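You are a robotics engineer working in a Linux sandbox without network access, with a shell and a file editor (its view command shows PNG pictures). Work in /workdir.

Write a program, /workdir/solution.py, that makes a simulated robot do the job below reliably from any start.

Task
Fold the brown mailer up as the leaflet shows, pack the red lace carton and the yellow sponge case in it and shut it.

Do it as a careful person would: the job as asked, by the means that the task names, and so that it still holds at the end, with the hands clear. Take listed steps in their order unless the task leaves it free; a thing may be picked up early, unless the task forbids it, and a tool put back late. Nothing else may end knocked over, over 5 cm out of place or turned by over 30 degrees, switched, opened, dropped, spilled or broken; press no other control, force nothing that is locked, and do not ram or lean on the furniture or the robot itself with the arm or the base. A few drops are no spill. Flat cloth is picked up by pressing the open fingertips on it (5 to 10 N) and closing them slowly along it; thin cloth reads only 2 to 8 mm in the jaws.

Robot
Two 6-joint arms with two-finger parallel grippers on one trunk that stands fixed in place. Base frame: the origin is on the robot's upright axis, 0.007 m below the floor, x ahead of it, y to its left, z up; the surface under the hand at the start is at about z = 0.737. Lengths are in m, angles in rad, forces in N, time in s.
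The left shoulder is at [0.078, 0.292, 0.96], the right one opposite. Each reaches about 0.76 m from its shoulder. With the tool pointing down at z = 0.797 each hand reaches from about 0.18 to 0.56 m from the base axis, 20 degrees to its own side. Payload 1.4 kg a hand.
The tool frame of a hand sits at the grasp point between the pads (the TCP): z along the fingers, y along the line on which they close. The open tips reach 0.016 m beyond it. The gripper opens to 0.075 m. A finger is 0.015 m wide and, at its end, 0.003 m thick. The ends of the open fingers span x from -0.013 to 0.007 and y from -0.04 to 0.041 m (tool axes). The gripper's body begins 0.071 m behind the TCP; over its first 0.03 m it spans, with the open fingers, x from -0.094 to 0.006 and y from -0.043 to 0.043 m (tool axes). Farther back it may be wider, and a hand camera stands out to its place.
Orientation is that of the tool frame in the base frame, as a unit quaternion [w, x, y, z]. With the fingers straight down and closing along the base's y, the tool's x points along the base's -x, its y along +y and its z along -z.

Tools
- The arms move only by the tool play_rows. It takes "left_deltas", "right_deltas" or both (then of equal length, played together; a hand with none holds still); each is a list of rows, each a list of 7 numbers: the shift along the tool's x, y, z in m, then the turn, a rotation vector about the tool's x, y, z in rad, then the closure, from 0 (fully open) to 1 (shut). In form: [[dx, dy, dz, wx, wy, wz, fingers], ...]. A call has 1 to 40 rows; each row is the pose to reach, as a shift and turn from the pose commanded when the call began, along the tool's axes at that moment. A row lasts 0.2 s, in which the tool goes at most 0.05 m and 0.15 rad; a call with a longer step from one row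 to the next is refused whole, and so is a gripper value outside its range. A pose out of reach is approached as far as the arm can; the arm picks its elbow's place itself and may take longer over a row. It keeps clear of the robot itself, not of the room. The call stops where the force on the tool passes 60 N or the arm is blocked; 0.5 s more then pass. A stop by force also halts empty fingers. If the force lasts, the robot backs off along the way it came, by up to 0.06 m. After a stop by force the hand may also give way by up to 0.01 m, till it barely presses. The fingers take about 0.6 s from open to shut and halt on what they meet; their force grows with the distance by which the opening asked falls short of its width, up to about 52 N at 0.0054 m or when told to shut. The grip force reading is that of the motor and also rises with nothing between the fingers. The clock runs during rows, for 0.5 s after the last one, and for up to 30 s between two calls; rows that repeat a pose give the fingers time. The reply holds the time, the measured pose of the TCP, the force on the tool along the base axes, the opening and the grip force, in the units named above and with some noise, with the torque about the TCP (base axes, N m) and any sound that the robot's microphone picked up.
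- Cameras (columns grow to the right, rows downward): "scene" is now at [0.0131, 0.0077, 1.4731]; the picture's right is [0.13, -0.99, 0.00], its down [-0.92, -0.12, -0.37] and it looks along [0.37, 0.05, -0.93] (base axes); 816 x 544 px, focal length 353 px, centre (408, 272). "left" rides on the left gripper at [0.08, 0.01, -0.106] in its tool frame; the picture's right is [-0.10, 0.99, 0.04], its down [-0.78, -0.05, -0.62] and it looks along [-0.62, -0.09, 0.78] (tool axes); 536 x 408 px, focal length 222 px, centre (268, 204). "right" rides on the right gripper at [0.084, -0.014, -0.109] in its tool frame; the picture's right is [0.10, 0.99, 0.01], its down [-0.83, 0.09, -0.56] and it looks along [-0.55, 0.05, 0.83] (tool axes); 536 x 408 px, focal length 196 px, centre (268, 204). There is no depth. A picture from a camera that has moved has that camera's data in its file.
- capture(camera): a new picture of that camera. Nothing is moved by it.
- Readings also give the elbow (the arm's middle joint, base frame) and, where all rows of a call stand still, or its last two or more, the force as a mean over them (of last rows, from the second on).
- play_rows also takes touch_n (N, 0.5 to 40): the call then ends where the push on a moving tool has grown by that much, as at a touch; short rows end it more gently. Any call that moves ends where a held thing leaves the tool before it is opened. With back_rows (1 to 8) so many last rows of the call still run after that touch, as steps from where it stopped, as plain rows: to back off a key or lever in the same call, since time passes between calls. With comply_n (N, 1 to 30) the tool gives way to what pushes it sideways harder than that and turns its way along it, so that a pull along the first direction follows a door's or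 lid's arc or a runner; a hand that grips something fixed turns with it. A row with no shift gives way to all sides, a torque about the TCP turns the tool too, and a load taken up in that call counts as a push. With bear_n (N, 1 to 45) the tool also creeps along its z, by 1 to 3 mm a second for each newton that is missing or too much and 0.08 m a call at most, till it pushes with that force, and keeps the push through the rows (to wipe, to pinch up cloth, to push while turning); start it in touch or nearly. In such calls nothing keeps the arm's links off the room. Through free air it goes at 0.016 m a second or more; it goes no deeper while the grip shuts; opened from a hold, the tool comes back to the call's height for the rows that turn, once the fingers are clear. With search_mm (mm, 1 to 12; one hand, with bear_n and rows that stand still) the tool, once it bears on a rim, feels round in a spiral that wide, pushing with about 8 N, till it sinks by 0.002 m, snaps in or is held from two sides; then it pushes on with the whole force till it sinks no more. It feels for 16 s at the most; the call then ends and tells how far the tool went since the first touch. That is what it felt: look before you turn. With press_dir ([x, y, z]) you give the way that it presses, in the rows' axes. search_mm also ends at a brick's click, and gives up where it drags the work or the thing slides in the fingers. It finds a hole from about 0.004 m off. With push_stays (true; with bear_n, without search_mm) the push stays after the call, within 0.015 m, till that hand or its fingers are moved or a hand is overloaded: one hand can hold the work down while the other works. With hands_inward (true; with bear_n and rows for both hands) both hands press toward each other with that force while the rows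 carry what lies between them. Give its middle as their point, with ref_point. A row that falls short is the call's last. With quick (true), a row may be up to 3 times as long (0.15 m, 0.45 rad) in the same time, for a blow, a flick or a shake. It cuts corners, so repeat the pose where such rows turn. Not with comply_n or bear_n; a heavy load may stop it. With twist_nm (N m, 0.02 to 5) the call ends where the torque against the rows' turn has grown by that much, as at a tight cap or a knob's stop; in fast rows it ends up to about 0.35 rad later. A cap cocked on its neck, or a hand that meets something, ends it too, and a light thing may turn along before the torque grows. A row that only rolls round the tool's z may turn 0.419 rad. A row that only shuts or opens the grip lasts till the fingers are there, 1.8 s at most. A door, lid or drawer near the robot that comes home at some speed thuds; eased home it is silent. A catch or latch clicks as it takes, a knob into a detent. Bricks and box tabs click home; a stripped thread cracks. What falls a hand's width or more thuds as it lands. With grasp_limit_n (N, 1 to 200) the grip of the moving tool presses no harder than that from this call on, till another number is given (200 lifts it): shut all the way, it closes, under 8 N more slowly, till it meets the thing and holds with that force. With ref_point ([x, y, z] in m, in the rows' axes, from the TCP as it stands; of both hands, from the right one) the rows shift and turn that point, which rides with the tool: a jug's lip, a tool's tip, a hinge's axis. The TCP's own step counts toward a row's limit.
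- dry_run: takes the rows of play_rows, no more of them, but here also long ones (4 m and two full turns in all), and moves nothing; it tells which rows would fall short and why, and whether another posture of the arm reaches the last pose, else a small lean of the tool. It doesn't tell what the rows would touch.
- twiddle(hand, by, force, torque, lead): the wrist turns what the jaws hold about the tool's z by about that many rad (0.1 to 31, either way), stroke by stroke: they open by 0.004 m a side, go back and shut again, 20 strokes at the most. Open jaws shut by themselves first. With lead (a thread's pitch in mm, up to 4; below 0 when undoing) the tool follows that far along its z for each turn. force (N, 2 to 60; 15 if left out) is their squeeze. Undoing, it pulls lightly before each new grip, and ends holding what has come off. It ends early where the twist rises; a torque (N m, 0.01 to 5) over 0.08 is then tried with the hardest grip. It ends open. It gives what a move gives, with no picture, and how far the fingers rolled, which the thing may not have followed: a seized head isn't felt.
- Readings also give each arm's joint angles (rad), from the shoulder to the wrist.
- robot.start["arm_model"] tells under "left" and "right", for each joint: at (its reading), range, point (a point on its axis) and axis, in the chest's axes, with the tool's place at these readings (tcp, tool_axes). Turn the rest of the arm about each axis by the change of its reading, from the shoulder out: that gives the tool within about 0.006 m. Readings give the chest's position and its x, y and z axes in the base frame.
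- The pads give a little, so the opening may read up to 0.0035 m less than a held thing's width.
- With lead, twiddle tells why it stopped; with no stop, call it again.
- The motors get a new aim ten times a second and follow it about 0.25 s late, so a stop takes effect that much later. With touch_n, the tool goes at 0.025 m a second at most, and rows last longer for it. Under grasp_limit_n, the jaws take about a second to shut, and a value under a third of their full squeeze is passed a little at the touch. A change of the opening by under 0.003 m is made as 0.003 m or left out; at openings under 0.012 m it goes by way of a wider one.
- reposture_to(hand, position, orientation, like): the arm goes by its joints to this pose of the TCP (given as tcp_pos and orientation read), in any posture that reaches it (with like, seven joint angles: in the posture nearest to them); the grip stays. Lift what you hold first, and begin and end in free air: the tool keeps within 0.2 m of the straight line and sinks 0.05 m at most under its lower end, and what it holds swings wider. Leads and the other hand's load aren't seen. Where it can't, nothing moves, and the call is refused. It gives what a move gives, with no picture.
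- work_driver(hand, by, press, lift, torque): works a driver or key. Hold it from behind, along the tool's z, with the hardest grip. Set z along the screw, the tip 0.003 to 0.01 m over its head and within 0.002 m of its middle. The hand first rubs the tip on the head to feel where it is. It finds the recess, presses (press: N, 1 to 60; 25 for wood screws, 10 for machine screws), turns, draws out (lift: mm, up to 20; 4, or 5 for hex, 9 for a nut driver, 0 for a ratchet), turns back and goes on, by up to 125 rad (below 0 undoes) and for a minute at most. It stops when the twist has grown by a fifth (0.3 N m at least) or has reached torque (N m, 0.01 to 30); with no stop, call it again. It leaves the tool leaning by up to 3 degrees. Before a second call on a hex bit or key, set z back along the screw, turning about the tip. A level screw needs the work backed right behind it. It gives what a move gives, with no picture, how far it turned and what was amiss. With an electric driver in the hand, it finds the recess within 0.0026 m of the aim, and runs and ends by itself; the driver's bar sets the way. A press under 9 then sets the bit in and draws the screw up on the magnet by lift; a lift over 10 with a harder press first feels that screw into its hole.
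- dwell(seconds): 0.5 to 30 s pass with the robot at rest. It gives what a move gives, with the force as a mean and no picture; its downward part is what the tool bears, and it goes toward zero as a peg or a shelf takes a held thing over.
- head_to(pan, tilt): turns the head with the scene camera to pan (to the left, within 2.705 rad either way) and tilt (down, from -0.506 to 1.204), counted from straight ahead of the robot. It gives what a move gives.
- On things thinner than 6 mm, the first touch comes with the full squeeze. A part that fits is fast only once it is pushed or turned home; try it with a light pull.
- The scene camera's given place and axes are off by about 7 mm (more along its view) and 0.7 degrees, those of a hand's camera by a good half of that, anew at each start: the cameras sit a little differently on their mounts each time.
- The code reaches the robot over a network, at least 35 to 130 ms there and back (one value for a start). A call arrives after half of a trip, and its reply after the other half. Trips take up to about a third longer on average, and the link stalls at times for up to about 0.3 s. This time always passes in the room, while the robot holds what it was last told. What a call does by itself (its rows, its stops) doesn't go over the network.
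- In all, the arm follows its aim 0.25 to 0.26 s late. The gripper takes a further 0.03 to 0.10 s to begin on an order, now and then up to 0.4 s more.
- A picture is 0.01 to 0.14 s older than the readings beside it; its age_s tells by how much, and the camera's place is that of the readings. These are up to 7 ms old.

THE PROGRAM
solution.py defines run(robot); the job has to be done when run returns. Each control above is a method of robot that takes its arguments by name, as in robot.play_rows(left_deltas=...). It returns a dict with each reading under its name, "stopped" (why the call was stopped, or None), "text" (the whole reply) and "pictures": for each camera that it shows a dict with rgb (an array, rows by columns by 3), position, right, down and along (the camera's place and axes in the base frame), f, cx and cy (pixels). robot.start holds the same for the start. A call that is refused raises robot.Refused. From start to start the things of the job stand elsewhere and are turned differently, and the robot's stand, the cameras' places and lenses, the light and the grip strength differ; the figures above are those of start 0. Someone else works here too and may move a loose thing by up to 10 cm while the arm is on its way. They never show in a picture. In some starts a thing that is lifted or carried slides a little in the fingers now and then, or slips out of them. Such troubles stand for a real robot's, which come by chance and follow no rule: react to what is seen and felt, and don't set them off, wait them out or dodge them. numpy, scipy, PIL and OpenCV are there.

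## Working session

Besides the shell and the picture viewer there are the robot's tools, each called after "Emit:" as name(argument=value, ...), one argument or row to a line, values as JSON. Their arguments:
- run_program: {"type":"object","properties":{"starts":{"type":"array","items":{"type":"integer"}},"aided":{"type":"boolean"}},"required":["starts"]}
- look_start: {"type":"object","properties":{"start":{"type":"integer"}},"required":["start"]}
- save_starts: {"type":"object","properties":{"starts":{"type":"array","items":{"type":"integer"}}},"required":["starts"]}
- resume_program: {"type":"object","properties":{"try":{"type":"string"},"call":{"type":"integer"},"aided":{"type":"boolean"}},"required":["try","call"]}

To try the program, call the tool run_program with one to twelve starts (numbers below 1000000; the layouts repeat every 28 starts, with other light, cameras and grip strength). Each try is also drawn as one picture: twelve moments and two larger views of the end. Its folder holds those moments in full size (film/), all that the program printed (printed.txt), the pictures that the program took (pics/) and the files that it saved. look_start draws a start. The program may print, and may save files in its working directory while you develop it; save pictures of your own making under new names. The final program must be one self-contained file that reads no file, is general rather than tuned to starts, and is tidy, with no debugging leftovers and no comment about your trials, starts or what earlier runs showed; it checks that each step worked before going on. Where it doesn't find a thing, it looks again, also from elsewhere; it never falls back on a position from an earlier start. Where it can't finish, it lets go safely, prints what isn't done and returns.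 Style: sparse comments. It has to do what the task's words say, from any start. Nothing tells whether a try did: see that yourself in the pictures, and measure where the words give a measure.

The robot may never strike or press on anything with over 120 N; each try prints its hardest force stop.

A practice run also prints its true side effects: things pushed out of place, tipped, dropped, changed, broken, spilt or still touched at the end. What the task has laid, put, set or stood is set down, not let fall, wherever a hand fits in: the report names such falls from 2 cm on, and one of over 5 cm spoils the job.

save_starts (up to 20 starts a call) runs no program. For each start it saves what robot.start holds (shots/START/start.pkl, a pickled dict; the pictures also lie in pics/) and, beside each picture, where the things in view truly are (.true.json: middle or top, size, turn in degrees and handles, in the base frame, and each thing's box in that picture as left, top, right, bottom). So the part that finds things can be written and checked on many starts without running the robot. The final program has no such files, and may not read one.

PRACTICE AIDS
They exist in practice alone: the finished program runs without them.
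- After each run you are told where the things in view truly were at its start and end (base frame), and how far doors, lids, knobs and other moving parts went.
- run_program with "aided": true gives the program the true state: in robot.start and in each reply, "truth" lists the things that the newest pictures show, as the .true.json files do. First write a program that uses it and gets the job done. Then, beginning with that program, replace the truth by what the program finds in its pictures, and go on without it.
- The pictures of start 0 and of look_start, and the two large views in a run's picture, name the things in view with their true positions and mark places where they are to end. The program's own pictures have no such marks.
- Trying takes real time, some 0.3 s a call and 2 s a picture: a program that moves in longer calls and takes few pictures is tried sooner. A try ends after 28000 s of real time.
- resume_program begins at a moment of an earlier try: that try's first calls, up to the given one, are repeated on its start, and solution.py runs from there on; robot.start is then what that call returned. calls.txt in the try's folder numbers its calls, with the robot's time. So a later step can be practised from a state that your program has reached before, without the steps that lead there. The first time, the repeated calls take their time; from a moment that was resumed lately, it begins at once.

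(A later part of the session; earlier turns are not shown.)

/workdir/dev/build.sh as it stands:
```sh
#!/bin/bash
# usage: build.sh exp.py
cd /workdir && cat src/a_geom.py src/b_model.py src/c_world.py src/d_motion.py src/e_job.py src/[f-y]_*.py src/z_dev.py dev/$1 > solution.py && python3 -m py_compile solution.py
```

```bash
cd /workdir && ls runs/135_start298/pics | tr '\n' ' '; echo; sed -n '100,180p' runs/135_start298/calls.txt | cut -c1-260; cat src/z_dev*
```

```text
000_left.json 000_left.png 000_right.json 000_right.png 000_scene.json 000_scene.png 002_scene.json 002_scene.png 004_left.json 004_left.png 005_right.json 005_right.png 008_left.json 008_left.png 009_right.json 009_right.png 011_left.json 011_left.png 012_right.json 012_right.png 015_left.json 015_left.png 016_right.json 016_right.png 018_left.json 018_left.png 019_right.json 019_right.png 022_scene.json 022_scene.png 035_left.json 035_left.png 044_scene.json 044_scene.png 046_scene.json 046_scene.png 047_scene.json 047_scene.png 056_scene.json 056_scene.png 057_scene.json 057_scene.png 070_right.json 070_right.png 078_scene.json 078_scene.png 079_scene.json 079_scene.png 093_scene.json 093_scene.png 099_scene.json 099_scene.png 105_scene.json 105_scene.png 108_scene.json 108_scene.png 109_scene.json 109_scene.png 117_scene.json 117_scene.png 132_scene.json 132_scene.png 143_scene.json 143_scene.png 144_scene.json 144_scene.png 145_scene.json 145_scene.png 149_scene.json 149_scene.png 177_scene.json 177_scene.png 178_scene.json 178_scene.png 186_scene.json 186_scene.png 187_scene.json 187_scene.png 195_scene.json 195_scene.png 196_scene.json 196_scene.png 
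100 213.4 s play_rows
101 222.1 s play_rows
102 230.7 s play_rows
103 232.5 s play_rows
104 234.7 s play_rows
105 238.3 s play_rows
106 241.5 s play_rows
107 241.5 s capture
108 245.9 s play_rows
109 248.7 s play_rows
110 257.3 s play_rows
111 260.3 s play_rows
112 268.9 s play_rows
113 271.9 s play_rows
114 274.3 s play_rows
115 277.3 s play_rows
116 277.4 s capture
117 278.0 s capture
118 278.6 s capture
119 281.7 s play_rows
120 283.5 s play_rows
121 289.1 s play_rows
122 289.2 s capture
123 290.5 s play_rows
124 295.0 s play_rows
125 297.0 s play_rows
126 297.8 s play_rows
127 300.8 s play_rows
128 302.1 s play_rows
129 304.9 s play_rows
130 310.1 s play_rows
131 312.7 s play_rows
132 313.7 s play_rows
133 314.9 s play_rows
134 316.3 s play_rows
135 317.3 s play_rows
136 318.9 s play_rows
137 321.0 s play_rows
138 322.6 s play_rows
139 324.0 s play_rows
140 325.4 s play_rows
141 326.2 s play_rows
142 327.0 s play_rows
143 329.2 s play_rows
144 331.4 s play_rows
145 335.2 s play_rows
146 338.6 s play_rows
147 338.6 s capture
148 339.4 s capture
149 342.3 s play_rows
150 344.1 s play_rows
151 344.9 s play_rows
152 346.5 s play_rows
153 348.1 s play_rows
154 349.5 s play_rows
155 351.5 s play_rows
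156 351.5 s capture
157 352.5 s capture
158 355.8 s play_rows
159 357.6 s play_rows
160 358.4 s play_rows
161 359.9 s play_rows
162 361.5 s play_rows
163 363.9 s play_rows
164 366.4 s play_rows
165 366.5 s capture
166 367.2 s capture
167 370.4 s play_rows
168 372.2 s play_rows
169 373.0 s play_rows
170 374.6 s play_rows
171 376.2 s play_rows
172 378.0 s play_rows
173 380.0 s play_rows
174 382.0 s play_rows


import pickle, time, os
np.set_printoptions(precision=1, suppress=True, linewidth=200)
DEV = dict(n=0, log=[], verbose=True, call=0, out=None)
_print = print
def print(*a, **k):
    k['file'] = DEV['out']; k['flush'] = True
    _print(*a, **k)
class Counted:
    def __init__(s, r): s.r = r; s.start = r.start; s.Refused = r.Refused
    def __getattr__(s, n):
        def f(**k):
            out = getattr(s.r, n)(**k); DEV['call'] += 1
            return out
        return f
def dev_played(arms, rows):
    r = arms.reply
    DEV['log'].append(('play', DEV['call'], {k: v for k, v in r.items() if k != 'pictures'}, dict(arms.command), dict(arms.opening), arms.world.x.copy(), arms.world.P.copy()))
    extra = [l for l in r['text'].split('\n') if not l.startswith(('left_', 'right_', 'left joints', 'right joints', 'chest', 'head', 'time_s', 'stops so far'))]
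    B = inv(arms.world.box)
    s = '#%d t%.0f' % (DEV['call'], r['time_s'])
    for h in HANDS:
        p = (B @ arms.tip(h))[:3, 3]; e = p - (B @ arms.target(h))[:3, 3]
        if h in rows or np.linalg.norm(e - DEV.get('e' + h, e)) > 1.5:
            DEV['e' + h] = e
            s += ' | %s %s e%s F%s w%.0f' % (h[0].upper() if h in rows else h[0], p.round(0).astype(int).tolist(), e.round(0).astype(int).tolist(), (B[:3, :3] @ r[h + '_contact_force']).round(0).astype(int).tolist(), arms.width(h))
    f = dev_names(r.get('truth', [])); was = DEV.setdefault('f', {})
    ch = {k: f[k] for k in CREASES if k in f and abs(f[k] - was.get(k, 0)) > 0.9}; was.update(ch)
    for t in r.get('truth', []):
        if t['name'] == 'brown mailer':
            m = (t['centre'], t['yaw'], t['tilt'])
            if m != DEV.get('m'): s += ' BOX%s %s %s' % m
            DEV['m'] = m
    if DEV['verbose'] or extra: print(s.replace(', ', ','), dev_short(ch), *extra)
def dev_names(truth):
    return {t['name'].replace('brown mailer ', '').replace(' wall', '').replace('lid wing', 'wing').replace(' flap', ''): t['now'] for t in truth if 'now' in t}
def dev_draw(world, view, im=None, k=1):
    im = view.rgb.copy() if im is None else im
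    C = world.camera(view)[0]
    poses = world.box @ panel_poses(world.folds)
    pts = np.einsum('nij,nj->ni', poses[EDGE_PANEL, :3, :3], EDGE_POINT) + poses[EDGE_PANEL, :3, 3]
    vis = first_hit(poses, C[:3, 3], pts)[0] > np.linalg.norm(pts - C[:3, 3], axis=1) - 4
    uv = view.project(C, pts[vis])
    for u in uv[view.shows(uv)]: cv2.circle(im, tuple(np.round((u + .5) * k - .5).astype(int)), 0 if k == 1 else 1, (0, 255, 255), -1)
    return im
def dev_seen(world, view, uv, agree):
    DEV['n'] += 1
    im = dev_draw(world, view)
    for u, a in zip(uv, agree): cv2.circle(im, tuple(np.round(u).astype(int)), 1, (255, 0, 255) if a else (255, 0, 0), -1)
    cv2.imwrite('seen_%02d.jpg' % DEV['n'], im[..., ::-1])
    print('  seen', DEV['n'], view.camera, agree.sum(), 'of', len(uv), world.x[world.PLACE], dev_short({k: v for k, v in world.folds.items() if abs(v) > 1}))
def dev_short(f):
    return ' '.join('%s=%.0f' % (k.replace('left ', 'L').replace('right ', 'R').replace('front ear', 'fe').replace('back ear', 'be'), v) for k, v in f.items())
def dev_truth(r):
    if 'truth' not in r: return
    f = {}
    for t in r['truth']:
        n = t['name'].replace('brown mailer ', '').replace(' wall', '').replace('lid wing', 'wing').replace(' flap', '')
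        if 'now' in t: f[n] = t['now']
        if n == 'brown mailer': print('  TRUE', t['centre'], t['yaw'], 'tilt', t['tilt'], end=' ')
    print(dev_short({k: f[k] for k in CREASES if k in f and abs(f[k]) > 0.6})); DEV.setdefault('f', {}).update(f)
    return f
def dev_run(robot, resume, body):
    DEV['out'] = open('log.txt', 'w')
    robot = Counted(robot)
    if resume:
        run, call = resume; DEV['call'] = call
        log = pickle.load(open('/workdir/runs/%s/log.pkl' % run, 'rb'))
        if run.startswith('006'): log = log[:1] + [(e[0], e[1] - 1, *e[2:]) for e in log[1:]]
        robot.start = log[0][3]
    job = Job(robot)
    if resume:
        job.world.mount, job.world.hues = log[0][1:3]
        e = [e for e in log if e[0] == 'play' and e[1] <= call][-1]
        job.arms.command, job.arms.opening, job.arms.reply = dict(e[3]), dict(e[4]), e[2]
        if e[2]['stopped'] or run.startswith('048'): job.arms.command = {h: tcp_reading(e[2], h) for h in HANDS}
        for e in log[1:]:
            if e[1] <= call and e[0] == 'play': DEV.setdefault('f', {}).update(dev_names(e[2].get('truth', [])))
        e = [e for e in log[1:] if e[1] <= call][-1]
        job.world.x, job.world.P = e[-2].copy(), e[-1].copy()
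    DEV['log'].append(('head', job.world.mount, job.world.hues, robot.start))
    if resume: DEV['log'] += [e for e in log[1:] if e[1] <= call and e[0] == 'play']
    try:
        body(job)
    except Exception:
        import traceback; print(''.join(l for l in traceback.format_exc().splitlines(True) if not l.strip().startswith(('~', '^'))))
    pickle.dump(DEV['log'], open('log.pkl', 'wb'))
def dev_tr(j, cam='scene'):
    v = j.view(cam); return v
def dev_f(j, cam):
    j.view(cam)
    r = DEV['log'][-1][3]
    return {t['name'].replace('brown mailer ', '').replace(' wall', '').replace('lid wing', 'wing').replace(' flap', ''): t['now'] for t in r['truth'] if 'now' in t}
def dev_dry(robot, deltas):
    r = robot.dry_run(**deltas)
    if r['text'] not in DEV.setdefault('dry', set()): print('DRY', {k: v for k, v in r.items() if k != 'truth'})
    DEV['dry'].add(r['text'])
def dev_look(j, h):
    a = j.tip(h); j.look(h); b = j.tip(h)
    print('   tip moved', between(a, b)[:3], np.degrees(between(a, b)[3:]), 'play', j.world.x[j.world.PLAY][:3], np.degrees(j.world.x[j.world.PLAY][3:]))
def dev_sync(j):
    """believe the true folds, then look"""
    j.view('scene'); f = dict(DEV['f'])
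    for k in CREASES: j.world.expect(k, f.get(k, 0), 0.5)
    j.world.loosen(4, 1.5); j.look('scene')
```

```bash
cd /workdir && for f in x.py x_res.py both.sh res.sh call lg l2 log sum mos.py rp.py; do echo "== $f"; head -40 dev/$f; done; grep -n "# DEV" src/*.py | cut -c1-200
```

```text
== x.py
def body(j,first=0,last=99):
    for k,(name,f,*a) in list(enumerate(j.steps()))[first:last+1]:
        print('==',k,name,'after call',DEV['call']); DEV['step']=k
        if j.attempt(f,*a): print('GAVE UP'); return
    j.park(*HANDS); j.view('scene'); print('DONE')
def run(robot): dev_run(robot, None, body)
== x_res.py
def body(j,first=0,last=99):
    for k,(name,f,*a) in list(enumerate(j.steps()))[first:last+1]:
        print('==',k,name,'after call',DEV['call']); DEV['step']=k
        if j.attempt(f,*a): print('GAVE UP'); return
    j.park(*HANDS); j.view('scene'); print('DONE')
def run(robot):
    import glob
    t=robot.start['time_s']
    for r,c in RES:
        e=[e for e in pickle.load(open('/workdir/runs/%s/log.pkl'%r,'rb')) if e[0]=='play' and e[1]<=c][-1]
        if np.allclose(e[2]['left_tcp_pos']+e[2]['right_tcp_pos'],robot.start['left_tcp_pos']+robot.start['right_tcp_pos'],atol=0.002): break
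    else: raise SystemExit('no match')
    def b(j):
        for k,v in SET.get(r,{}).items(): setattr(j,k,v)
        body(j,*STEPS)
    dev_run(robot,(r,c),b)
== both.sh
#!/bin/bash
# both.sh "places" "steps": dry run on layout 13, the job elsewhere
cd /workdir; (cat dev/x_dry.py dev/layouts.py dev/x.py; echo "def run(robot):
    if [t['centre'] for t in robot.start['truth'] if t['name']=='brown mailer'][0][:2]!=[0.386,0.013]: return dev_run(robot,None,body)
    dry(robot,$1,$2)") > dev/x_tmp.py; dev/build.sh x_tmp.py
== res.sh
#!/bin/bash
# res.sh "[(run,call),..]" "first,last" ["{run:{attr:val}}"]
cd /workdir; (cat dev/x_res.py; echo "RES=$1; STEPS=$2; SET=${3:-dict()}") > dev/x_tmp.py; dev/build.sh x_tmp.py
== call
192
== lg
#!/usr/bin/env python3
# lg run_dir_glob first_step [maxlines]: compact log
import sys,glob,re
d=sorted(glob.glob('/workdir/runs/'+(sys.argv[1] if sys.argv[1]!='-' else '*')))[-1]
L=open(d+'/log.txt').read().split('\n'); on=False; n=0; mx=int(sys.argv[3]) if len(sys.argv)>3 else 45
for l in L:
    if l.startswith('== %s '%sys.argv[2]) or l.startswith(sys.argv[2]+' '): on=True
    if not on or not l.strip(): continue
    if not l.startswith('#'):
        l=re.sub(r' ?\b([LR](fe|be|outer|top|inner|wing)|front|back)=(8[3-9]|9[0-5])\b','',l)
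    print(l[:210]); n+=1
    if n>=mx: break
== l2
#!/bin/bash
/workdir/dev/lg $1 "$2" $3 | grep -v '^  TRUE\|LEAN' | sed -E 's/ BOX\[([0-9.-]+),([0-9.-]+),[0-9.]+\]/ B\1,\2/; s/ t[0-9]+ \|//; s/ e\[-?[0-3],-?[0-3],-?[0-3]\]//g; s/ F\[-?[0-5],-?[0-5],-?[0-5]\]//g' | cut -c1-${4:-170}
== log
#!/bin/bash
d=$(ls -d /workdir/runs/${1:-*} | tail -1); echo $d; cut -c1-260 $d/log.txt
== sum
#!/usr/bin/env python3
# sum [run] [tail]: one line a start, and the end of those that failed
import sys,glob,re
run=sys.argv[1] if len(sys.argv)>1 and sys.argv[1]!='-' else sorted(glob.glob('/workdir/runs/*'))[-1].split('/')[-1][:3]
n=int(sys.argv[2]) if len(sys.argv)>2 else 6
for d in sorted(glob.glob('/workdir/runs/%s_*'%run),key=lambda d:int(d.split('start')[-1])):
    try: L=open(d+'/log.txt').read().split('\n')
    except OSError: continue
    st=[l for l in L if l.startswith('==')]
    print('#####',d.split('/')[-1],'DONE' if 'DONE' in L else st[-1:] ,' '.join(re.sub(r'\s+',' ',l) for l in L if re.match(r'held',l))[:400])
    for i,l in enumerate(L):
        if l.startswith(('Traceback','RETRY')):
            for x in L[max(i-n,0):i]: print(x[:330])
            if l.startswith('RETRY'): print(l[:300])
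            else: print('  ',' > '.join(re.findall(r', in (\w+)','\n'.join(L[i:]))[2:]),[x for x in L[i:] if x.strip()][-1][:200])
== mos.py
from kin0 import *
k=4
X,Y=np.meshgrid(np.arange(-10*k,250*k)/k,np.arange(325*k,-135*k,-1)/k)
acc=np.zeros(X.shape+(3,));w=np.zeros(X.shape)+1e-9
R=[];RAD=[]
for run in ('004_start1','004_start13'):
    st,M,out=pickle.load(open(f'fit_{run}.pkl','rb'))
    for c,r,C,ok,e,m,P in out[1:]:
        p=r['pictures'][c]
        uv=pr(p,C,P)[0]; T=np.stack([-N0[:,1],N0[:,0],N0[:,2]],1)
        t=pr(p,C,P+T*1e-3)[0]-uv; t/=np.linalg.norm(t,axis=1)[:,None]; n=np.stack([-t[:,1],t[:,0]],1)
        g=((pr(p,C,P+N0*1e-3)[0]-uv)*n).sum(1)
        d=((m-uv)*n).sum(1)/g
        sel=ok&(abs(g)>.6)
        R.append(np.c_[I0[sel],d[sel]])
        rr=uv-[p['cx'],p['cy']]; ra=np.linalg.norm(rr,axis=1); cs=(rr*n).sum(1)/ra
        sel=ok&(abs(cs)>.7); RAD.append(np.c_[ra[sel],(((m-uv)*n).sum(1)/cs)[sel]])
        if run!='004_start13':continue
        for s in (1,-1):
            Q=np.stack([s*X,Y,0*X+1.5],-1).reshape(-1,3)/1000
            uv,z=pr(p,C,Q); uv=uv.reshape(X.shape+(2,)).astype(np.float32); z=z.reshape(X.shape)
            im=cv2.remap(p['rgb'],uv[...,0],uv[...,1],cv2.INTER_CUBIC)
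            ww=(z>.03)*(uv[...,0]>2)*(uv[...,0]<533)*(uv[...,1]>2)*(uv[...,1]<170)*(C[2,3]/z**3/100)**2
            acc+=im*ww[...,None]; w+=ww
R=np.vstack(R);RAD=np.vstack(RAD)
segs=[(a,b) for ch in CH for a,b in zip(ch[:-1],ch[1:])]
for i,sg in enumerate(segs):
    a=R[R[:,0]==i]
    print(sg,len(a),np.array([np.median(a[a[:,1]==u,2]) for u in np.unique(a[:,1])]).round(1))
print([np.median(RAD[(RAD[:,0]//30)==i,1]).round(2) for i in range(11)])
im=(acc/w[...,None]*1.5).clip(0,255).astype(np.uint8)
for x in range(0,250,10):
    for y in range(-130,325,10): cv2.circle(im,((x+10)*k,(325-y)*k),2 if x%50==0 and y%50==0 else 0,(0,0,255),-1)
save('a.jpg',np.rot90(im))
== rp.py
import sys,pickle,glob,re; sys.path.insert(0,'/workdir/dev')
from geo import *
import solution
solution.dev_seen=lambda *a:None
def load(run,call):
    log=pickle.load(open('/workdir/runs/%s/log.pkl'%run,'rb')); w=World(log[0][3]); w.mount,w.hues=log[0][1:3]
    pics=[e for e in log[1:] if e[0]=='pic']
    e=pics[0]; v=View(e[2],e[3]['pictures'][e[2]]); w.x,w.P=pics[1][4].copy(),pics[1][5].copy(); w.see_table(v)
    e=[e for e in pics if e[1]<=call][-1]
    w.x,w.P=e[4].copy(),e[5].copy()
    return w,View(e[2],e[3]['pictures'][e[2]]),e
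src/a_geom.py:130:    print('  LEAN', hand, q, np.degrees(np.linalg.norm(fit.fun) / 20).round()) if np.linalg.norm(fit.fun) > 1 else 0  # DEV
src/c_world.py:190:        dev_seen(self, view, uv, agree)  # DEV
src/c_world.py:288:        self.dev = plan, room, support  # DEV
src/c_world.py:304:        self.dev = []  # DEV
src/c_world.py:311:            if misfit < 1: self.dev.append((round(misfit, 2), round(float(coloured), 2), apply(frame, (*(plan.cell * np.array(centre) - plan.half), 0))[:2]))  # DEV
src/d_motion.py:96:        dev_played(self, rows)  # DEV
src/e_job.py:65:        dev_truth(reply)  # DEV
src/e_job.py:66:        DEV['log'].append(['pic', DEV['call'], camera, reply, self.world.x.copy(), self.world.P.copy()])  # DEV
src/e_job.py:121:            if any(change): print('  MOVED?', np.array(change))  # DEV
src/e_job.py:126:        DEV['log'][-1] += [self.world.x.copy(), self.world.P.copy()]  # DEV
src/f_fold.py:63:        print('goal', goal)  # DEV
src/g_pack.py:62:            print('item', item, (inv(self.world.box) @ place)[:2, 3], self.world.item_width)  # DEV
src/g_pack.py:67:            print('item width', self.world.item_width)  # DEV
src/i_run.py:8:            print("RETRY", action.__name__, trouble)  # DEV
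```

```bash
cd /workdir && sed -n 268,500p solution.py
```

```text
# ---------------------------------------------------------------- seeing

def camera_reading(picture):
    R = np.stack([picture[k] for k in ("right", "down", "along")], 1)
    return pose(1000 * np.array(picture["position"]), Rotation.from_matrix(R).as_matrix())


def sample(image, uv):
    return map_coordinates(image, [uv[..., 1], uv[..., 0]], order=1, mode="nearest")


def filled(shape, polygons):
    mask = np.zeros(shape, np.float32)
    for corners in polygons:
        cv2.fillPoly(mask, [np.round(16 * np.clip(corners, -9999, 9999)).astype(np.int32)], 1, shift=4)
    return mask


class View:
    def __init__(self, camera, picture):
        self.camera, self.reading = camera, camera_reading(picture)
        self.f, self.centre = picture["f"], np.array([picture["cx"], picture["cy"]]) - 0.5
        self.rgb = np.asarray(picture["rgb"])
        self.size = np.array(self.rgb.shape[1::-1])
        self.red = cv2.GaussianBlur(self.rgb[..., 0].astype(np.float32), (0, 0), 0.6)
        logs = np.log(cv2.GaussianBlur(self.rgb.astype(np.float32), (0, 0), 0.8) + 3)
        self.warmth, self.blueness = logs[..., 0] - logs[..., 1], logs[..., 2] - logs[..., 1]

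    def project(self, C, points):
        d = (points - C[:3, 3]) @ C[:3, :3]
        return self.centre + self.f * d[..., :2] / np.maximum(d[..., 2:], 1e-3)

    def shows(self, uv, margin=5):
        return ((uv > margin) & (uv < self.size - 1 - margin)).all(-1)


class Plan:
    """A square grid on the XY plane of a frame, as a camera at C sees it."""

    def __init__(self, view, C, frame, half, cell):
        self.frame, self.half, self.cell = frame, half, cell
        self.eye = apply(inv(frame), C[:3, 3])
        X, Y = np.meshgrid(*[np.arange(-half, half + 1, cell)] * 2)
        self.points = apply(frame, np.stack([X, Y, 0 * X], -1))
        self.uv = np.clip(view.project(C, self.points), -9, 9999).astype(np.float32)

    def lay(self, image):
        return cv2.remap(image.astype(np.float32), self.uv, None, cv2.INTER_LINEAR)

    def cells(self, points):
        rays = apply(inv(self.frame), points) - self.eye
        return (self.eye[:2] - rays[:, :2] * self.eye[2] / rays[:, 2:] + self.half) / self.cell

    def cover(self, polygons):
        return filled(self.uv.shape[:2], map(self.cells, polygons))


class World:
    """One Gaussian belief about the flaws of arms and cameras, the mailer's place and its folds."""

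    LENS = {"scene": np.arange(0, 6), "left": np.arange(6, 12), "right": np.arange(12, 18)}
    ARM = {"left": 18 + np.arange(ARM_FLAWS), "right": 18 + ARM_FLAWS + np.arange(ARM_FLAWS)}
    PLACE = 18 + 2 * ARM_FLAWS + np.arange(4)
    FOLD = PLACE[-1] + 1 + np.arange(len(CREASES))
    PLAY = FOLD[-1] + 1 + np.arange(6)

    def __init__(self, start):
        self.mount = {h: inv(tcp_reading(start, h)) @ camera_reading(start["pictures"][h]) for h in HANDS}
        self.x = np.zeros(self.PLAY[-1] + 1)
        self.P = np.eye(len(self.x))
        self.reset(self.LENS["scene"], 0, [5, 5, 8, 0.008, 0.008, 0.008])
        for h in HANDS:
            self.reset(self.LENS[h], 0, [3, 3, 6, 0.005, 0.005, 0.005])
        self.reset(self.PLACE, [380, 0, 732, -90], [100, 100, 8, 30])
        self.reset(self.FOLD, 0, 0.05)
        self.hues, self.top, self.item_width = {}, None, 0

    def reset(self, index, value, spread):
        self.x[index] = value
        self.P[index, :] = self.P[:, index] = 0
        self.P[index, index] = np.square(spread)

    def expect(self, crease, angle, spread):
        self.reset(self.FOLD[CREASES.index(crease)], angle, spread)

    def loosen(self, shift, turn):
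        self.P[self.PLACE, self.PLACE] += np.square([shift, shift, 0, turn])
        self.P[self.FOLD, self.FOLD] += 1

    @property
    def box(self):
        return planar(*self.x[self.PLACE])

    @property
    def folds(self):
        return dict(zip(CREASES, self.x[self.FOLD]))

    def true_tcp(self, hand, T):
        return nudged(T, error_basis(hand, joints_for(hand, T)) @ self.x[self.ARM[hand]])

    def command_for(self, hand, wanted):
        T = wanted
        for _ in range(3):
            T = nudged(T, between(self.true_tcp(hand, T), wanted))
        return within_reach(hand, T)

    def camera(self, view):
        """The camera's true pose, and its derivative (a twist about the lens) by the belief."""
        name, J = view.camera, np.zeros((6, len(self.x)))
        C = view.reading
        if name in HANDS:
            T = C @ inv(self.mount[name])
            J[:, self.ARM[name]] = error_basis(name, joints_for(name, T))
            J[:, self.PLAY] = np.eye(6)
            C = nudged(T, J @ self.x) @ self.mount[name]
            J[:3] += np.cross(J[3:].T, C[:3, 3] - T[:3, 3]).T
        e = self.x[self.LENS[name]]
        J[:, self.LENS[name]] = np.kron(np.eye(2), C[:3, :3])
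        return C @ pose(e[:3], rot(e[3:])), J

    def outline(self, view, C):
        """Visible points of the mailer's silhouette: panel, place, pixel and outward normal."""
        poses = self.box @ panel_poses(self.folds)
        R, eye = poses[EDGE_PANEL, :3, :3], C[:3, 3]
        points = np.einsum("nij,nj->ni", R, EDGE_POINT) + poses[EDGE_PANEL, :3, 3]
        tangents = np.einsum("nij,nj->ni", R, EDGE_TANGENT)
        across = unit(np.cross(points - eye, tangents))
        across *= np.sign((across * np.cross(R[:, :, 2], tangents)).sum(1))[:, None]
        points += HALF_THICKNESS * np.sign((across * R[:, :, 2]).sum(1))[:, None] * R[:, :, 2]
        uv = view.project(C, points)
        t = unit(view.project(C, points + tangents) - uv)
        normals = np.c_[-t[:, 1], t[:, 0]]
        gain = ((view.project(C, points + across) - uv) * normals).sum(1)
        normals *= np.sign(gain)[:, None]
        keep = view.shows(uv)
        for pixels in (1, 4):
            beside = points + across * pixels / np.maximum(abs(gain), 0.05)[:, None]
            keep[keep] = first_hit(poses, eye, beside[keep])[1] < 0
        return EDGE_PANEL[keep], points[keep], uv[keep], normals[keep]

    def slopes(self, view, C, J_camera, panel, points, normals):
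        """How far each edge point moves across its edge in the picture, by the belief."""
        uv = view.project(C, points)
        g = np.stack([((view.project(C, points + 0.1 * e) - uv) * normals).sum(1) * 10 for e in np.eye(3)], 1)
        J = -np.hstack([g, np.cross(points - C[:3, 3], g)]) @ J_camera
        J[:, self.PLACE] = np.c_[g, np.radians(np.cross(points - self.box[:3, 3], g)[:, 2])]
        for k, T in enumerate((self.box @ panel_poses(self.folds))[1:]):
            _, point, axis, _ = PANELS[CREASES[k]]
            moment = np.cross(points - apply(T, point), g) @ T[:3, :3] @ axis
            J[:, self.FOLD[k]] = np.radians(moment) * CARRIES[panel, k]
        return J

    def find_edges(self, view, uv, normals, reach):
        """Offset of the best step from card to table along each normal, and where there is one."""
        card, table, _ = self.hues[view.camera]
        steps = np.arange(-np.ceil(reach.max()) - 3, np.ceil(reach.max()) + 3.01, 0.5)
        line = uv[:, None] + normals[:, None] * steps[:, None]
        share = (sample(view.warmth, line) - table) / (card - table)
        red = sample(view.red, line)
        offsets = steps[6:-6]
        drop = red[:, 5:-7] - red[:, 7:-5]
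        score = drop * (share[:, :-12] > 0.72) * (share[:, 12:] < 0.33) * (red[:, 2:-10] > 1.15 * red[:, 10:-2])
        score = score * np.maximum(1 - 0.5 * (offsets / reach[:, None]) ** 2, 0) * (abs(offsets) <= reach[:, None])
        best = score.argmax(1)
        near = np.maximum(drop, 0) ** 2 * (abs(offsets - offsets[best][:, None]) <= 1.5)
        return near @ offsets / (near.sum(1) + 1e-9), score.max(1) > 2

    def observe(self, view, rounds=9):
        """Fits the belief to a picture; gives the number of edge points that then agree."""
        self.reset(self.PLAY, 0, [0.6, 0.6, 0.5, 0.002, 0.002, 0.002])
        x0, information = self.x.copy(), np.linalg.inv(self.P)
        for k in range(rounds):
            C, J_camera = self.camera(view)
            panel, points, uv, normals = self.outline(view, C)
            if len(uv) < 15:
                self.x = x0
                return 0
            J = self.slopes(view, C, J_camera, panel, points, normals)
            spread = np.sqrt(np.einsum("ni,ni->n", J @ self.P, J))
            reach = np.clip(3 * spread, 0, 40) * 0.65 ** max(k - 1, 0) + 2.5
            offset, found = self.find_edges(view, uv, normals, reach)
            scale = np.maximum(reach / 3.5, 0.8)
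            weight = found / (1 + (offset / scale) ** 2) / 1.2 ** 2
            H = information + J.T @ (J * weight[:, None])
            self.x = self.x + np.linalg.solve(H, J.T @ (weight * offset) - information @ (self.x - x0))
        self.P = np.linalg.inv(H)
        agree = found & (abs(offset) < 1.5)
        return int(agree.sum())

    def surfaces(self, view):
        """Which pixels show card and which the table's top."""
        if view.camera not in self.hues:
            level = view.warmth - np.percentile(view.warmth[view.red > 25], 6)
            return (level > 0.23) & (level < 0.75), level < 0.12
        card, table, blueness = self.hues[view.camera]
        share = (view.warmth - table) / (card - table)
        card = (share > 0.72) & (share < 1.7) & (abs(view.blueness - blueness + 0.07) < 0.24)
        return card & self.over_table(view), (share < 0.3) & self.past_fingers(view)

    def past_fingers(self, view):
        """Which pixels are not taken up by the camera's own open fingers."""
        if view.camera not in HANDS:
            return True
        corners = (view.project(self.mount[view.camera], FINGER * (1, s, 1)) for s in (-1, 1))
        return filled(view.red.shape, [cv2.convexHull(np.float32(uv))[:, 0] for uv in corners]) == 0

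    def over_table(self, view):
        """Which pixels look toward the table's top."""
        if self.top is None:
            return True
        C, (plan, top) = self.camera(view)[0], self.top
        u, v = np.meshgrid(*map(np.arange, view.size))
        rays = np.c_[(np.c_[u.ravel(), v.ravel()] - view.centre) / view.f, np.ones(u.size)]
        points = apply(C, 1000 * rays)
        return ((sample(top, plan.cells(points)) > 0) & (points[:, 2] < C[2, 3])).reshape(u.shape)

    def see_table(self, view):
        """Plans of the table's top: what shows of it, what the mailer covers, and all of it."""
        plan = self.plan(view, 560)
        cover = cv2.dilate(np.uint8(plan.cover(self.polygons())), np.ones((7, 7)))
        bare = cv2.morphologyEx(np.uint8(plan.lay(self.surfaces(view)[1]) > 0.3), cv2.MORPH_OPEN, np.ones((5, 5)))
        parts = cv2.connectedComponents(bare | np.uint8(cover & (plan.points[..., 0] > self.box[0, 3])))[1]
        hull = cv2.convexHull(cv2.findNonZero(bare * (parts == parts[len(parts) // 2, len(parts) // 2 + 5])))
        self.top = plan, cv2.fillPoly(0 * bare, [hull], 1)
        return bare, cover, *self.top

    def plan(self, view, half, cell=4, height=0):
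        x, y, z, _ = self.x[self.PLACE]
        return Plan(view, self.camera(view)[0], pose((x, y, z + height)), half, cell)

    def polygons(self, change=0, folds=()):
        poses = planar(*self.x[self.PLACE] + change) @ panel_poses(dict(self.folds, **dict(folds)))
        return [apply(T, PANELS[name][3]) for name, T in zip(NAMES, poses)]
```

```bash
cd /workdir && cat > dev/strip.py <<'E'
import sys,cv2,numpy as np
run=sys.argv[1]; ims=[]
for n in sys.argv[2:]:
    im=cv2.imread(f'/workdir/runs/{run}/pics/{n}_scene.png')[150:370,250:580]
    im=cv2.resize(im,None,fx=1.6,fy=1.6,interpolation=cv2.INTER_CUBIC); cv2.putText(im,n,(5,20),0,.7,(0,255,255),2); ims.append(im)
while len(ims)%3: ims.append(0*ims[0])
cv2.imwrite(f'/tmp/strip_{run}.jpg',np.vstack([np.hstack(ims[i:i+3]) for i in range(0,len(ims),3)]))
E
python3 dev/strip.py 135_start292 094 108 114 120 123 124 132 139 146 160; python3 dev/strip.py 135_start298 132 143 149 177 186 195; grep -n capture runs/135_start292/calls.txt | tr '\n' ' '; cat runs/135_start292/pics/146_scene.json | head -30; dev/build.sh x.py
```

```text
2:2 2.1 s capture 4:4 5.4 s capture 5:5 5.6 s capture 7:7 7.5 s capture 8:8 7.7 s capture 10:10 11.2 s capture 11:11 11.3 s capture 13:13 15.2 s capture 14:14 15.3 s capture 16:16 18.2 s capture 17:17 18.4 s capture 19:19 21.2 s capture 29:29 42.1 s capture 35:35 61.8 s capture 37:37 64.2 s capture 38:38 64.8 s capture 45:45 81.1 s capture 51:51 93.5 s capture 57:57 107.1 s capture 58:58 107.7 s capture 68:68 129.6 s capture 74:74 149.2 s capture 75:75 149.9 s capture 86:86 178.9 s capture 91:91 192.1 s capture 96:96 205.7 s capture 99:99 213.6 s capture 100:100 214.2 s capture 107:107 229.9 s capture 113:113 242.6 s capture 119:119 255.6 s capture 131:131 298.4 s capture {"position": [0.0226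, -0.0008, 1.4804], "right": [-0.0113, -0.9999, 0.0], "down": [-0.8801, 0.01, -0.4748], "along": [0.4747, -0.0054, -0.8801], "f": 352.1, "cx": 408.0, "cy": 272.0, "age_s": 0.127}
```

View /tmp/strip_135_start292.jpg

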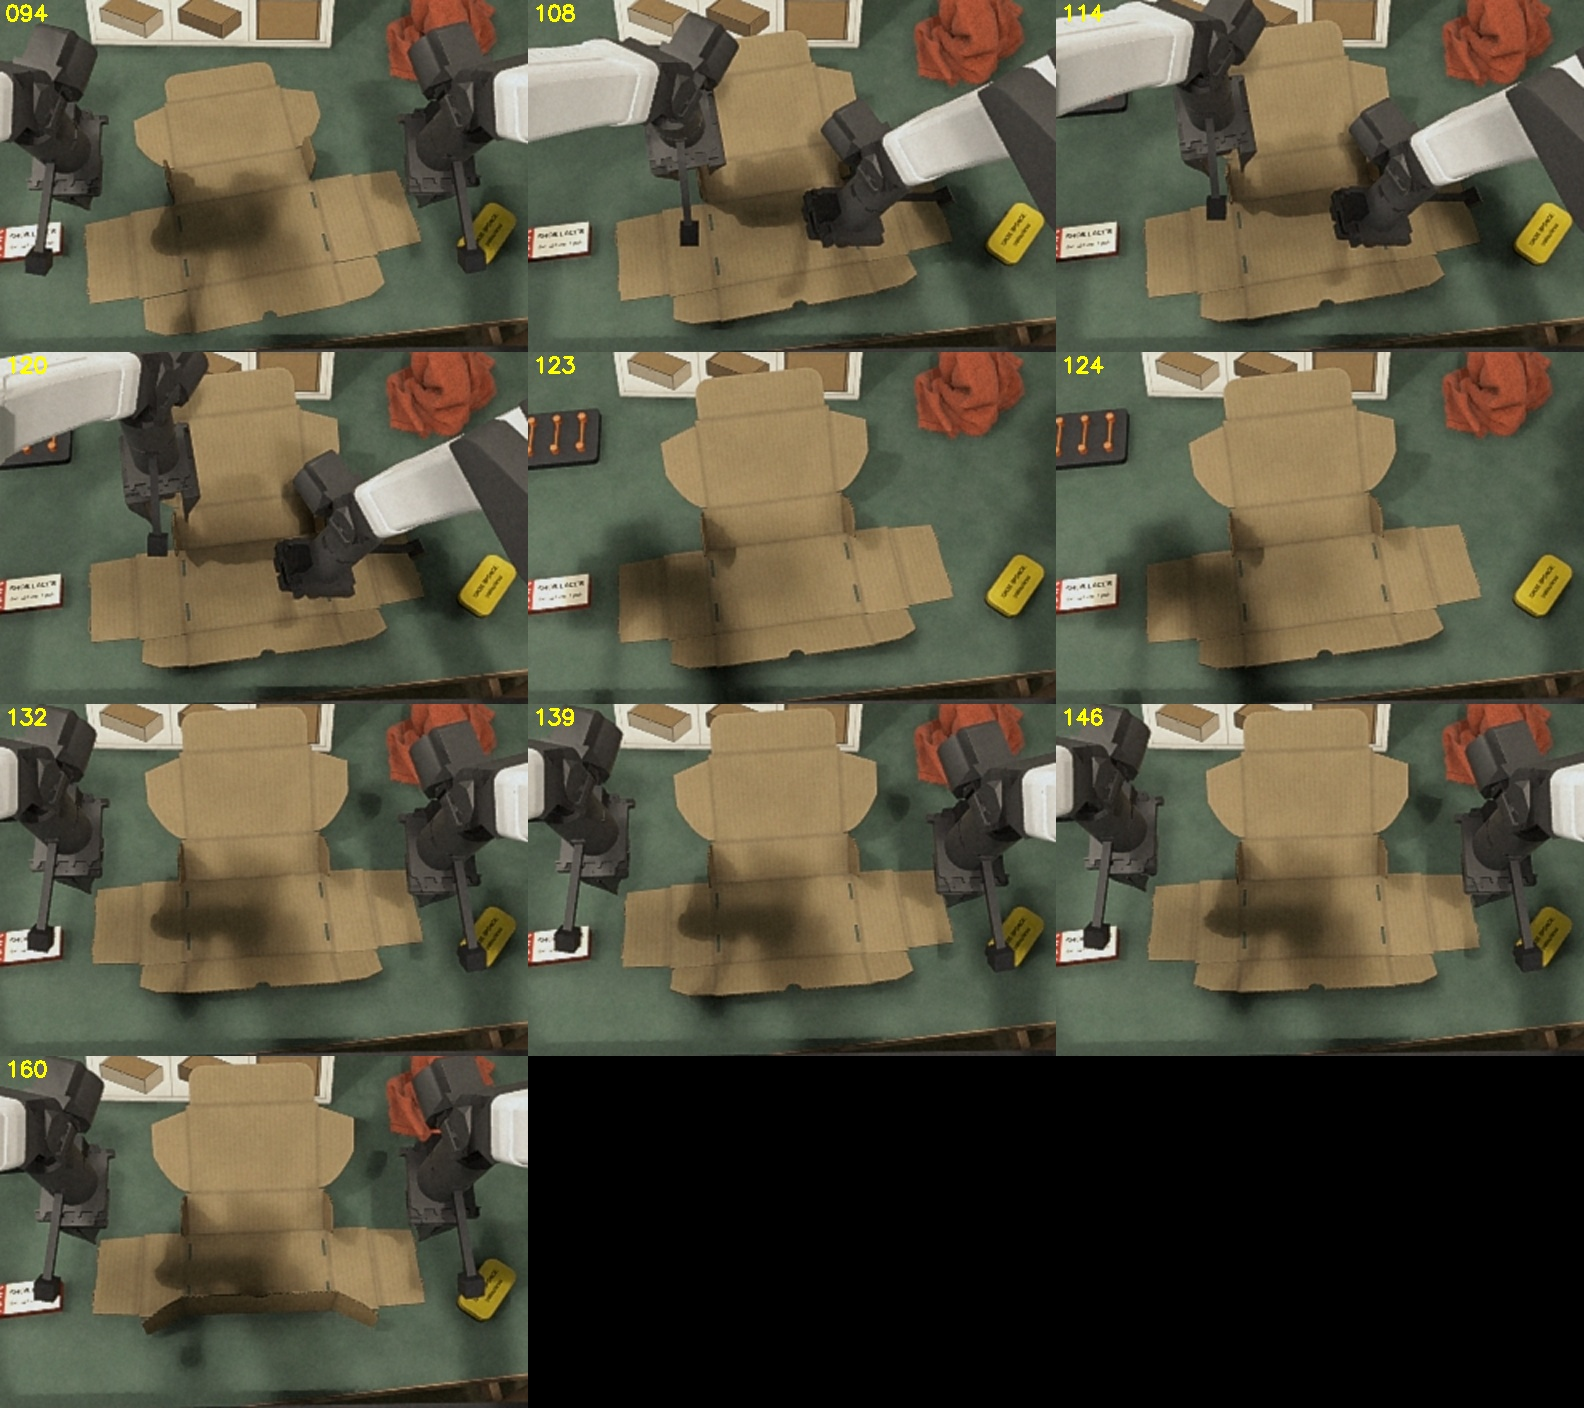

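View /tmp/strip_135_start298.jpg

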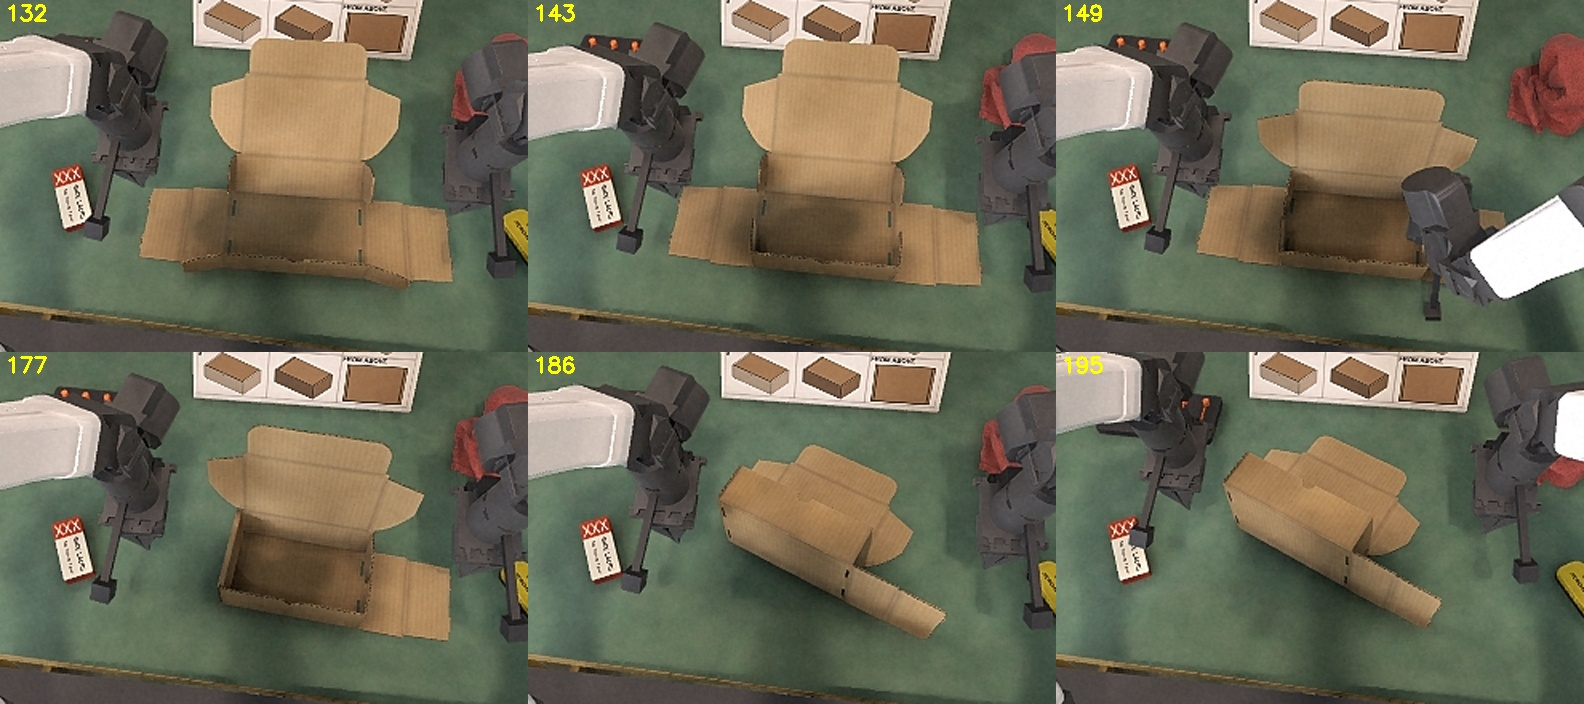

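Emit:
run_program(
  starts=[292,298],
  aided=true,
)

```text
start 292: the program ran to its end; ended at 676 s after 304 calls; force stops 0; side effects: none; picture: runs/136_start292/film.png
truly, at the start (base frame, m): brown mailer middle [0.397, 0.002, 0.733], turned -72.0 degrees; red lace carton middle [0.347, 0.332, 0.74], turned -83.0 degrees; brown mailer inside top [0.401, 0.003, 0.734], turned -72.0 degrees; yellow sponge case middle [0.35, -0.339, 0.74], turned -41.0 degrees; brown mailer left inner wall middle [0.331, 0.2, 0.733], turned to 0.0 degrees (shut 90.0, open 0.0); brown mailer left wall top middle [0.342, 0.168, 0.733], turned to 0.0 degrees (shut 90.0, open 0.0); brown mailer left outer wall middle [0.353, 0.135, 0.733], turned to 0.0 degrees (shut 90.0, open 0.0); brown mailer left back ear middle [0.446, 0.16, 0.733], turned to 0.0 degrees (shut 90.0, open 0.0); brown mailer right front ear middle [0.348, -0.157, 0.733], turned to -0.0 degrees (shut 90.0, open 0.0); brown mailer left front ear middle [0.263, 0.099, 0.733], turned to -0.0 degrees (shut 90.0, open 0.0); brown mailer front wall middle [0.304, -0.029, 0.733], turned to 0.0 degrees (shut 90.0, open 0.0); brown mailer right outer wall middle [0.441, -0.131, 0.733], turned to 0.0 degrees (shut 90.0, open 0.0); brown mailer right wall top middle [0.452, -0.164, 0.733], turned to 0.0 degrees (shut 90.0, open 0.0); brown mailer left lid wing middle [0.545, 0.178, 0.733], turned to 0.0 degrees (shut 90.0, open 0.0); brown mailer right inner wall middle [0.463, -0.197, 0.733], turned to 0.0 degrees (shut 90.0, open 0.0); brown mailer back wall middle [0.49, 0.033, 0.733], turned to -0.0 degrees (shut 90.0, open 0.0)
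truly, at the end (base frame, m): red lace carton middle [0.439, 0.036, 0.743], turned 2.0 degrees; yellow sponge case middle [0.446, -0.043, 0.743], turned 0.0 degrees; brown mailer right wall top middle [0.433, -0.11, 0.796], turned to 91.4 degrees (shut 90.0, open 0.0); brown mailer left wall top middle [0.429, 0.101, 0.796], turned to 90.2 degrees (shut 90.0, open 0.0); brown mailer right outer wall middle [0.433, -0.113, 0.764], turned to 89.6 degrees (shut 90.0, open 0.0); lace stud middle [0.606, 0.326, 0.748], turned -84.0 degrees; brown mailer left outer wall middle [0.429, 0.104, 0.764], turned to 89.6 degrees (shut 90.0, open 0.0); brown mailer right inner wall middle [0.433, -0.106, 0.764], turned to 88.0 degrees (shut 90.0, open 0.0); brown mailer right lid wing middle [0.432, -0.102, 0.77], turned to 89.1 degrees (shut 90.0, open 0.0); brown mailer left inner wall middle [0.429, 0.097, 0.765], turned to 89.2 degrees (shut 90.0, open 0.0); lace holder middle [0.629, 0.412, 0.738], turned -85.0 degrees; brown mailer front wall middle [0.364, -0.006, 0.764], turned to 89.2 degrees (shut 90.0, open 0.0); brown mailer lid middle [0.431, -0.004, 0.793], turned to 90.9 degrees (shut 90.0, open 0.0)
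truly, parts that move: brown mailer left inner wall turns from 90 (shut) to 0 (open) degrees: 0 at the start, 0 to 111.1 on the way, 89.2 at the end; brown mailer left wall top turns from 90 (shut) to 0 (open) degrees: 0 at the start, 0 to 99.2 on the way, 90.2 at the end; brown mailer left outer wall turns from 90 (shut) to 0 (open) degrees: 0 at the start, -0.1 to 90.4 on the way, 89.6 at the end; brown mailer left back ear turns from 90 (shut) to 0 (open) degrees: 0 at the start, 0 to 151.5 on the way, 89.6 at the end; brown mailer right front ear turns from 90 (shut) to 0 (open) degrees: -0 at the start, -55.9 to 147.9 on the way, 89.6 at the end; brown mailer left front ear turns from 90 (shut) to 0 (open) degrees: -0 at the start, -55.9 to 148.1 on the way, 89.6 at the end; brown mailer front wall turns from 90 (shut) to 0 (open) degrees: 0 at the start, 0 to 154.1 on the way, 89.2 at the end; brown mailer right outer wall turns from 90 (shut) to 0 (open) degrees: 0 at the start, -0.2 to 90.4 on the way, 89.6 at the end

start 298: the program ran to its end; ended at 613 s after 284 calls; force stops 0; side effects: none; picture: runs/136_start298/film.png
truly, at the start (base frame, m): brown mailer middle [0.41, -0.029, 0.739], turned -85.0 degrees; red lace carton middle [0.387, 0.351, 0.747], turned -153.0 degrees; brown mailer inside top [0.414, -0.029, 0.741], turned -85.0 degrees; yellow sponge case middle [0.389, -0.376, 0.747], turned 29.0 degrees; brown mailer left front ear middle [0.302, 0.097, 0.739], turned to -0.0 degrees (shut 90.0, open 0.0); brown mailer left outer wall middle [0.398, 0.11, 0.739], turned to 0.0 degrees (shut 90.0, open 0.0); brown mailer left wall top middle [0.395, 0.145, 0.739], turned to 0.0 degrees (shut 90.0, open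 0.0); brown mailer right front ear middle [0.325, -0.172, 0.739], turned to -0.0 degrees (shut 90.0, open 0.0); brown mailer left inner wall middle [0.393, 0.179, 0.739], turned to 0.0 degrees (shut 90.0, open 0.0); brown mailer front wall middle [0.312, -0.037, 0.739], turned to 0.0 degrees (shut 90.0, open 0.0); brown mailer right outer wall middle [0.421, -0.169, 0.739], turned to 0.0 degrees (shut 90.0, open 0.0); brown mailer right wall top middle [0.424, -0.204, 0.739], turned to 0.0 degrees (shut 90.0, open 0.0); brown mailer left back ear middle [0.495, 0.113, 0.739], turned to 0.0 degrees (shut 90.0, open 0.0); brown mailer right inner wall middle [0.427, -0.238, 0.739], turned to 0.0 degrees (shut 90.0, open 0.0); brown mailer back wall middle [0.508, -0.021, 0.739], turned to -0.0 degrees (shut 90.0, open 0.0); brown mailer right back ear middle [0.517, -0.156, 0.739], turned to 0.0 degrees (shut 90.0, open 0.0)
truly, at the end (base frame, m): red lace carton middle [0.408, 0.04, 0.75], turned -178.0 degrees; brown mailer right wall top middle [0.403, -0.107, 0.802], turned to 91.2 degrees (shut 90.0, open 0.0); brown mailer left wall top middle [0.396, 0.103, 0.802], turned to 91.7 degrees (shut 90.0, open 0.0); brown mailer right outer wall middle [0.404, -0.11, 0.771], turned to 89.6 degrees (shut 90.0, open 0.0); brown mailer right inner wall middle [0.403, -0.103, 0.771], turned to 88.2 degrees (shut 90.0, open 0.0); brown mailer right lid wing middle [0.403, -0.099, 0.776], turned to 89.1 degrees (shut 90.0, open 0.0); brown mailer left outer wall middle [0.396, 0.107, 0.771], turned to 89.6 degrees (shut 90.0, open 0.0); brown mailer left inner wall middle [0.397, 0.099, 0.771], turned to 87.7 degrees (shut 90.0, open 0.0); lace stud middle [0.65, 0.415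, 0.754], turned -91.0 degrees; lace stud middle [0.649, 0.373, 0.754], turned -91.0 degrees; lace stud middle [0.651, 0.457, 0.754], turned -91.0 degrees; lace stud middle [0.648, 0.331, 0.754], turned -91.0 degrees; red t-shirt middle [0.689, -0.379, 0.77], its own corners (two of the hem, then the upper outer ends) [[0.61, -0.381, 0.739], [0.682, -0.375, 0.739], [0.735, -0.478, 0.739], [0.636, -0.301, 0.739]], the middle of its top edge [0.772, -0.403, 0.743], 20% lying open; brown mailer front wall middle [0.333, -0.004, 0.77], turned to 89.2 degrees (shut 90.0, open 0.0); brown mailer lid middle [0.4, -0.002, 0.8], turned to 90.9 degrees (shut 90.0, open 0.0); orange elastic lace middle [0.681, 0.414, 0.754]
truly, parts that move: brown mailer left front ear turns from 90 (shut) to 0 (open) degrees: -0 at the start, -30.8 to 148.9 on the way, 89.6 at the end; brown mailer left outer wall turns from 90 (shut) to 0 (open) degrees: 0 at the start, 0 to 90.4 on the way, 89.6 at the end; brown mailer left wall top turns from 90 (shut) to 0 (open) degrees: 0 at the start, 0 to 99.3 on the way, 91.7 at the end; brown mailer right front ear turns from 90 (shut) to 0 (open) degrees: -0 at the start, -30.8 to 147.1 on the way, 89.6 at the end; brown mailer left inner wall turns from 90 (shut) to 0 (open) degrees: 0 at the start, 0 to 110.6 on the way, 87.7 at the end; brown mailer front wall turns from 90 (shut) to 0 (open) degrees: 0 at the start, 0 to 147.6 on the way, 89.2 at the end; brown mailer right outer wall turns from 90 (shut) to 0 (open) degrees: 0 at the start, 0 to 90.4 on the way, 89.6 at the end; brown mailer right wall top turns from 90 (shut) to 0 (open) degrees: 0 at the start, 0 to 99.4 on the way, 91.2 at the end
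```

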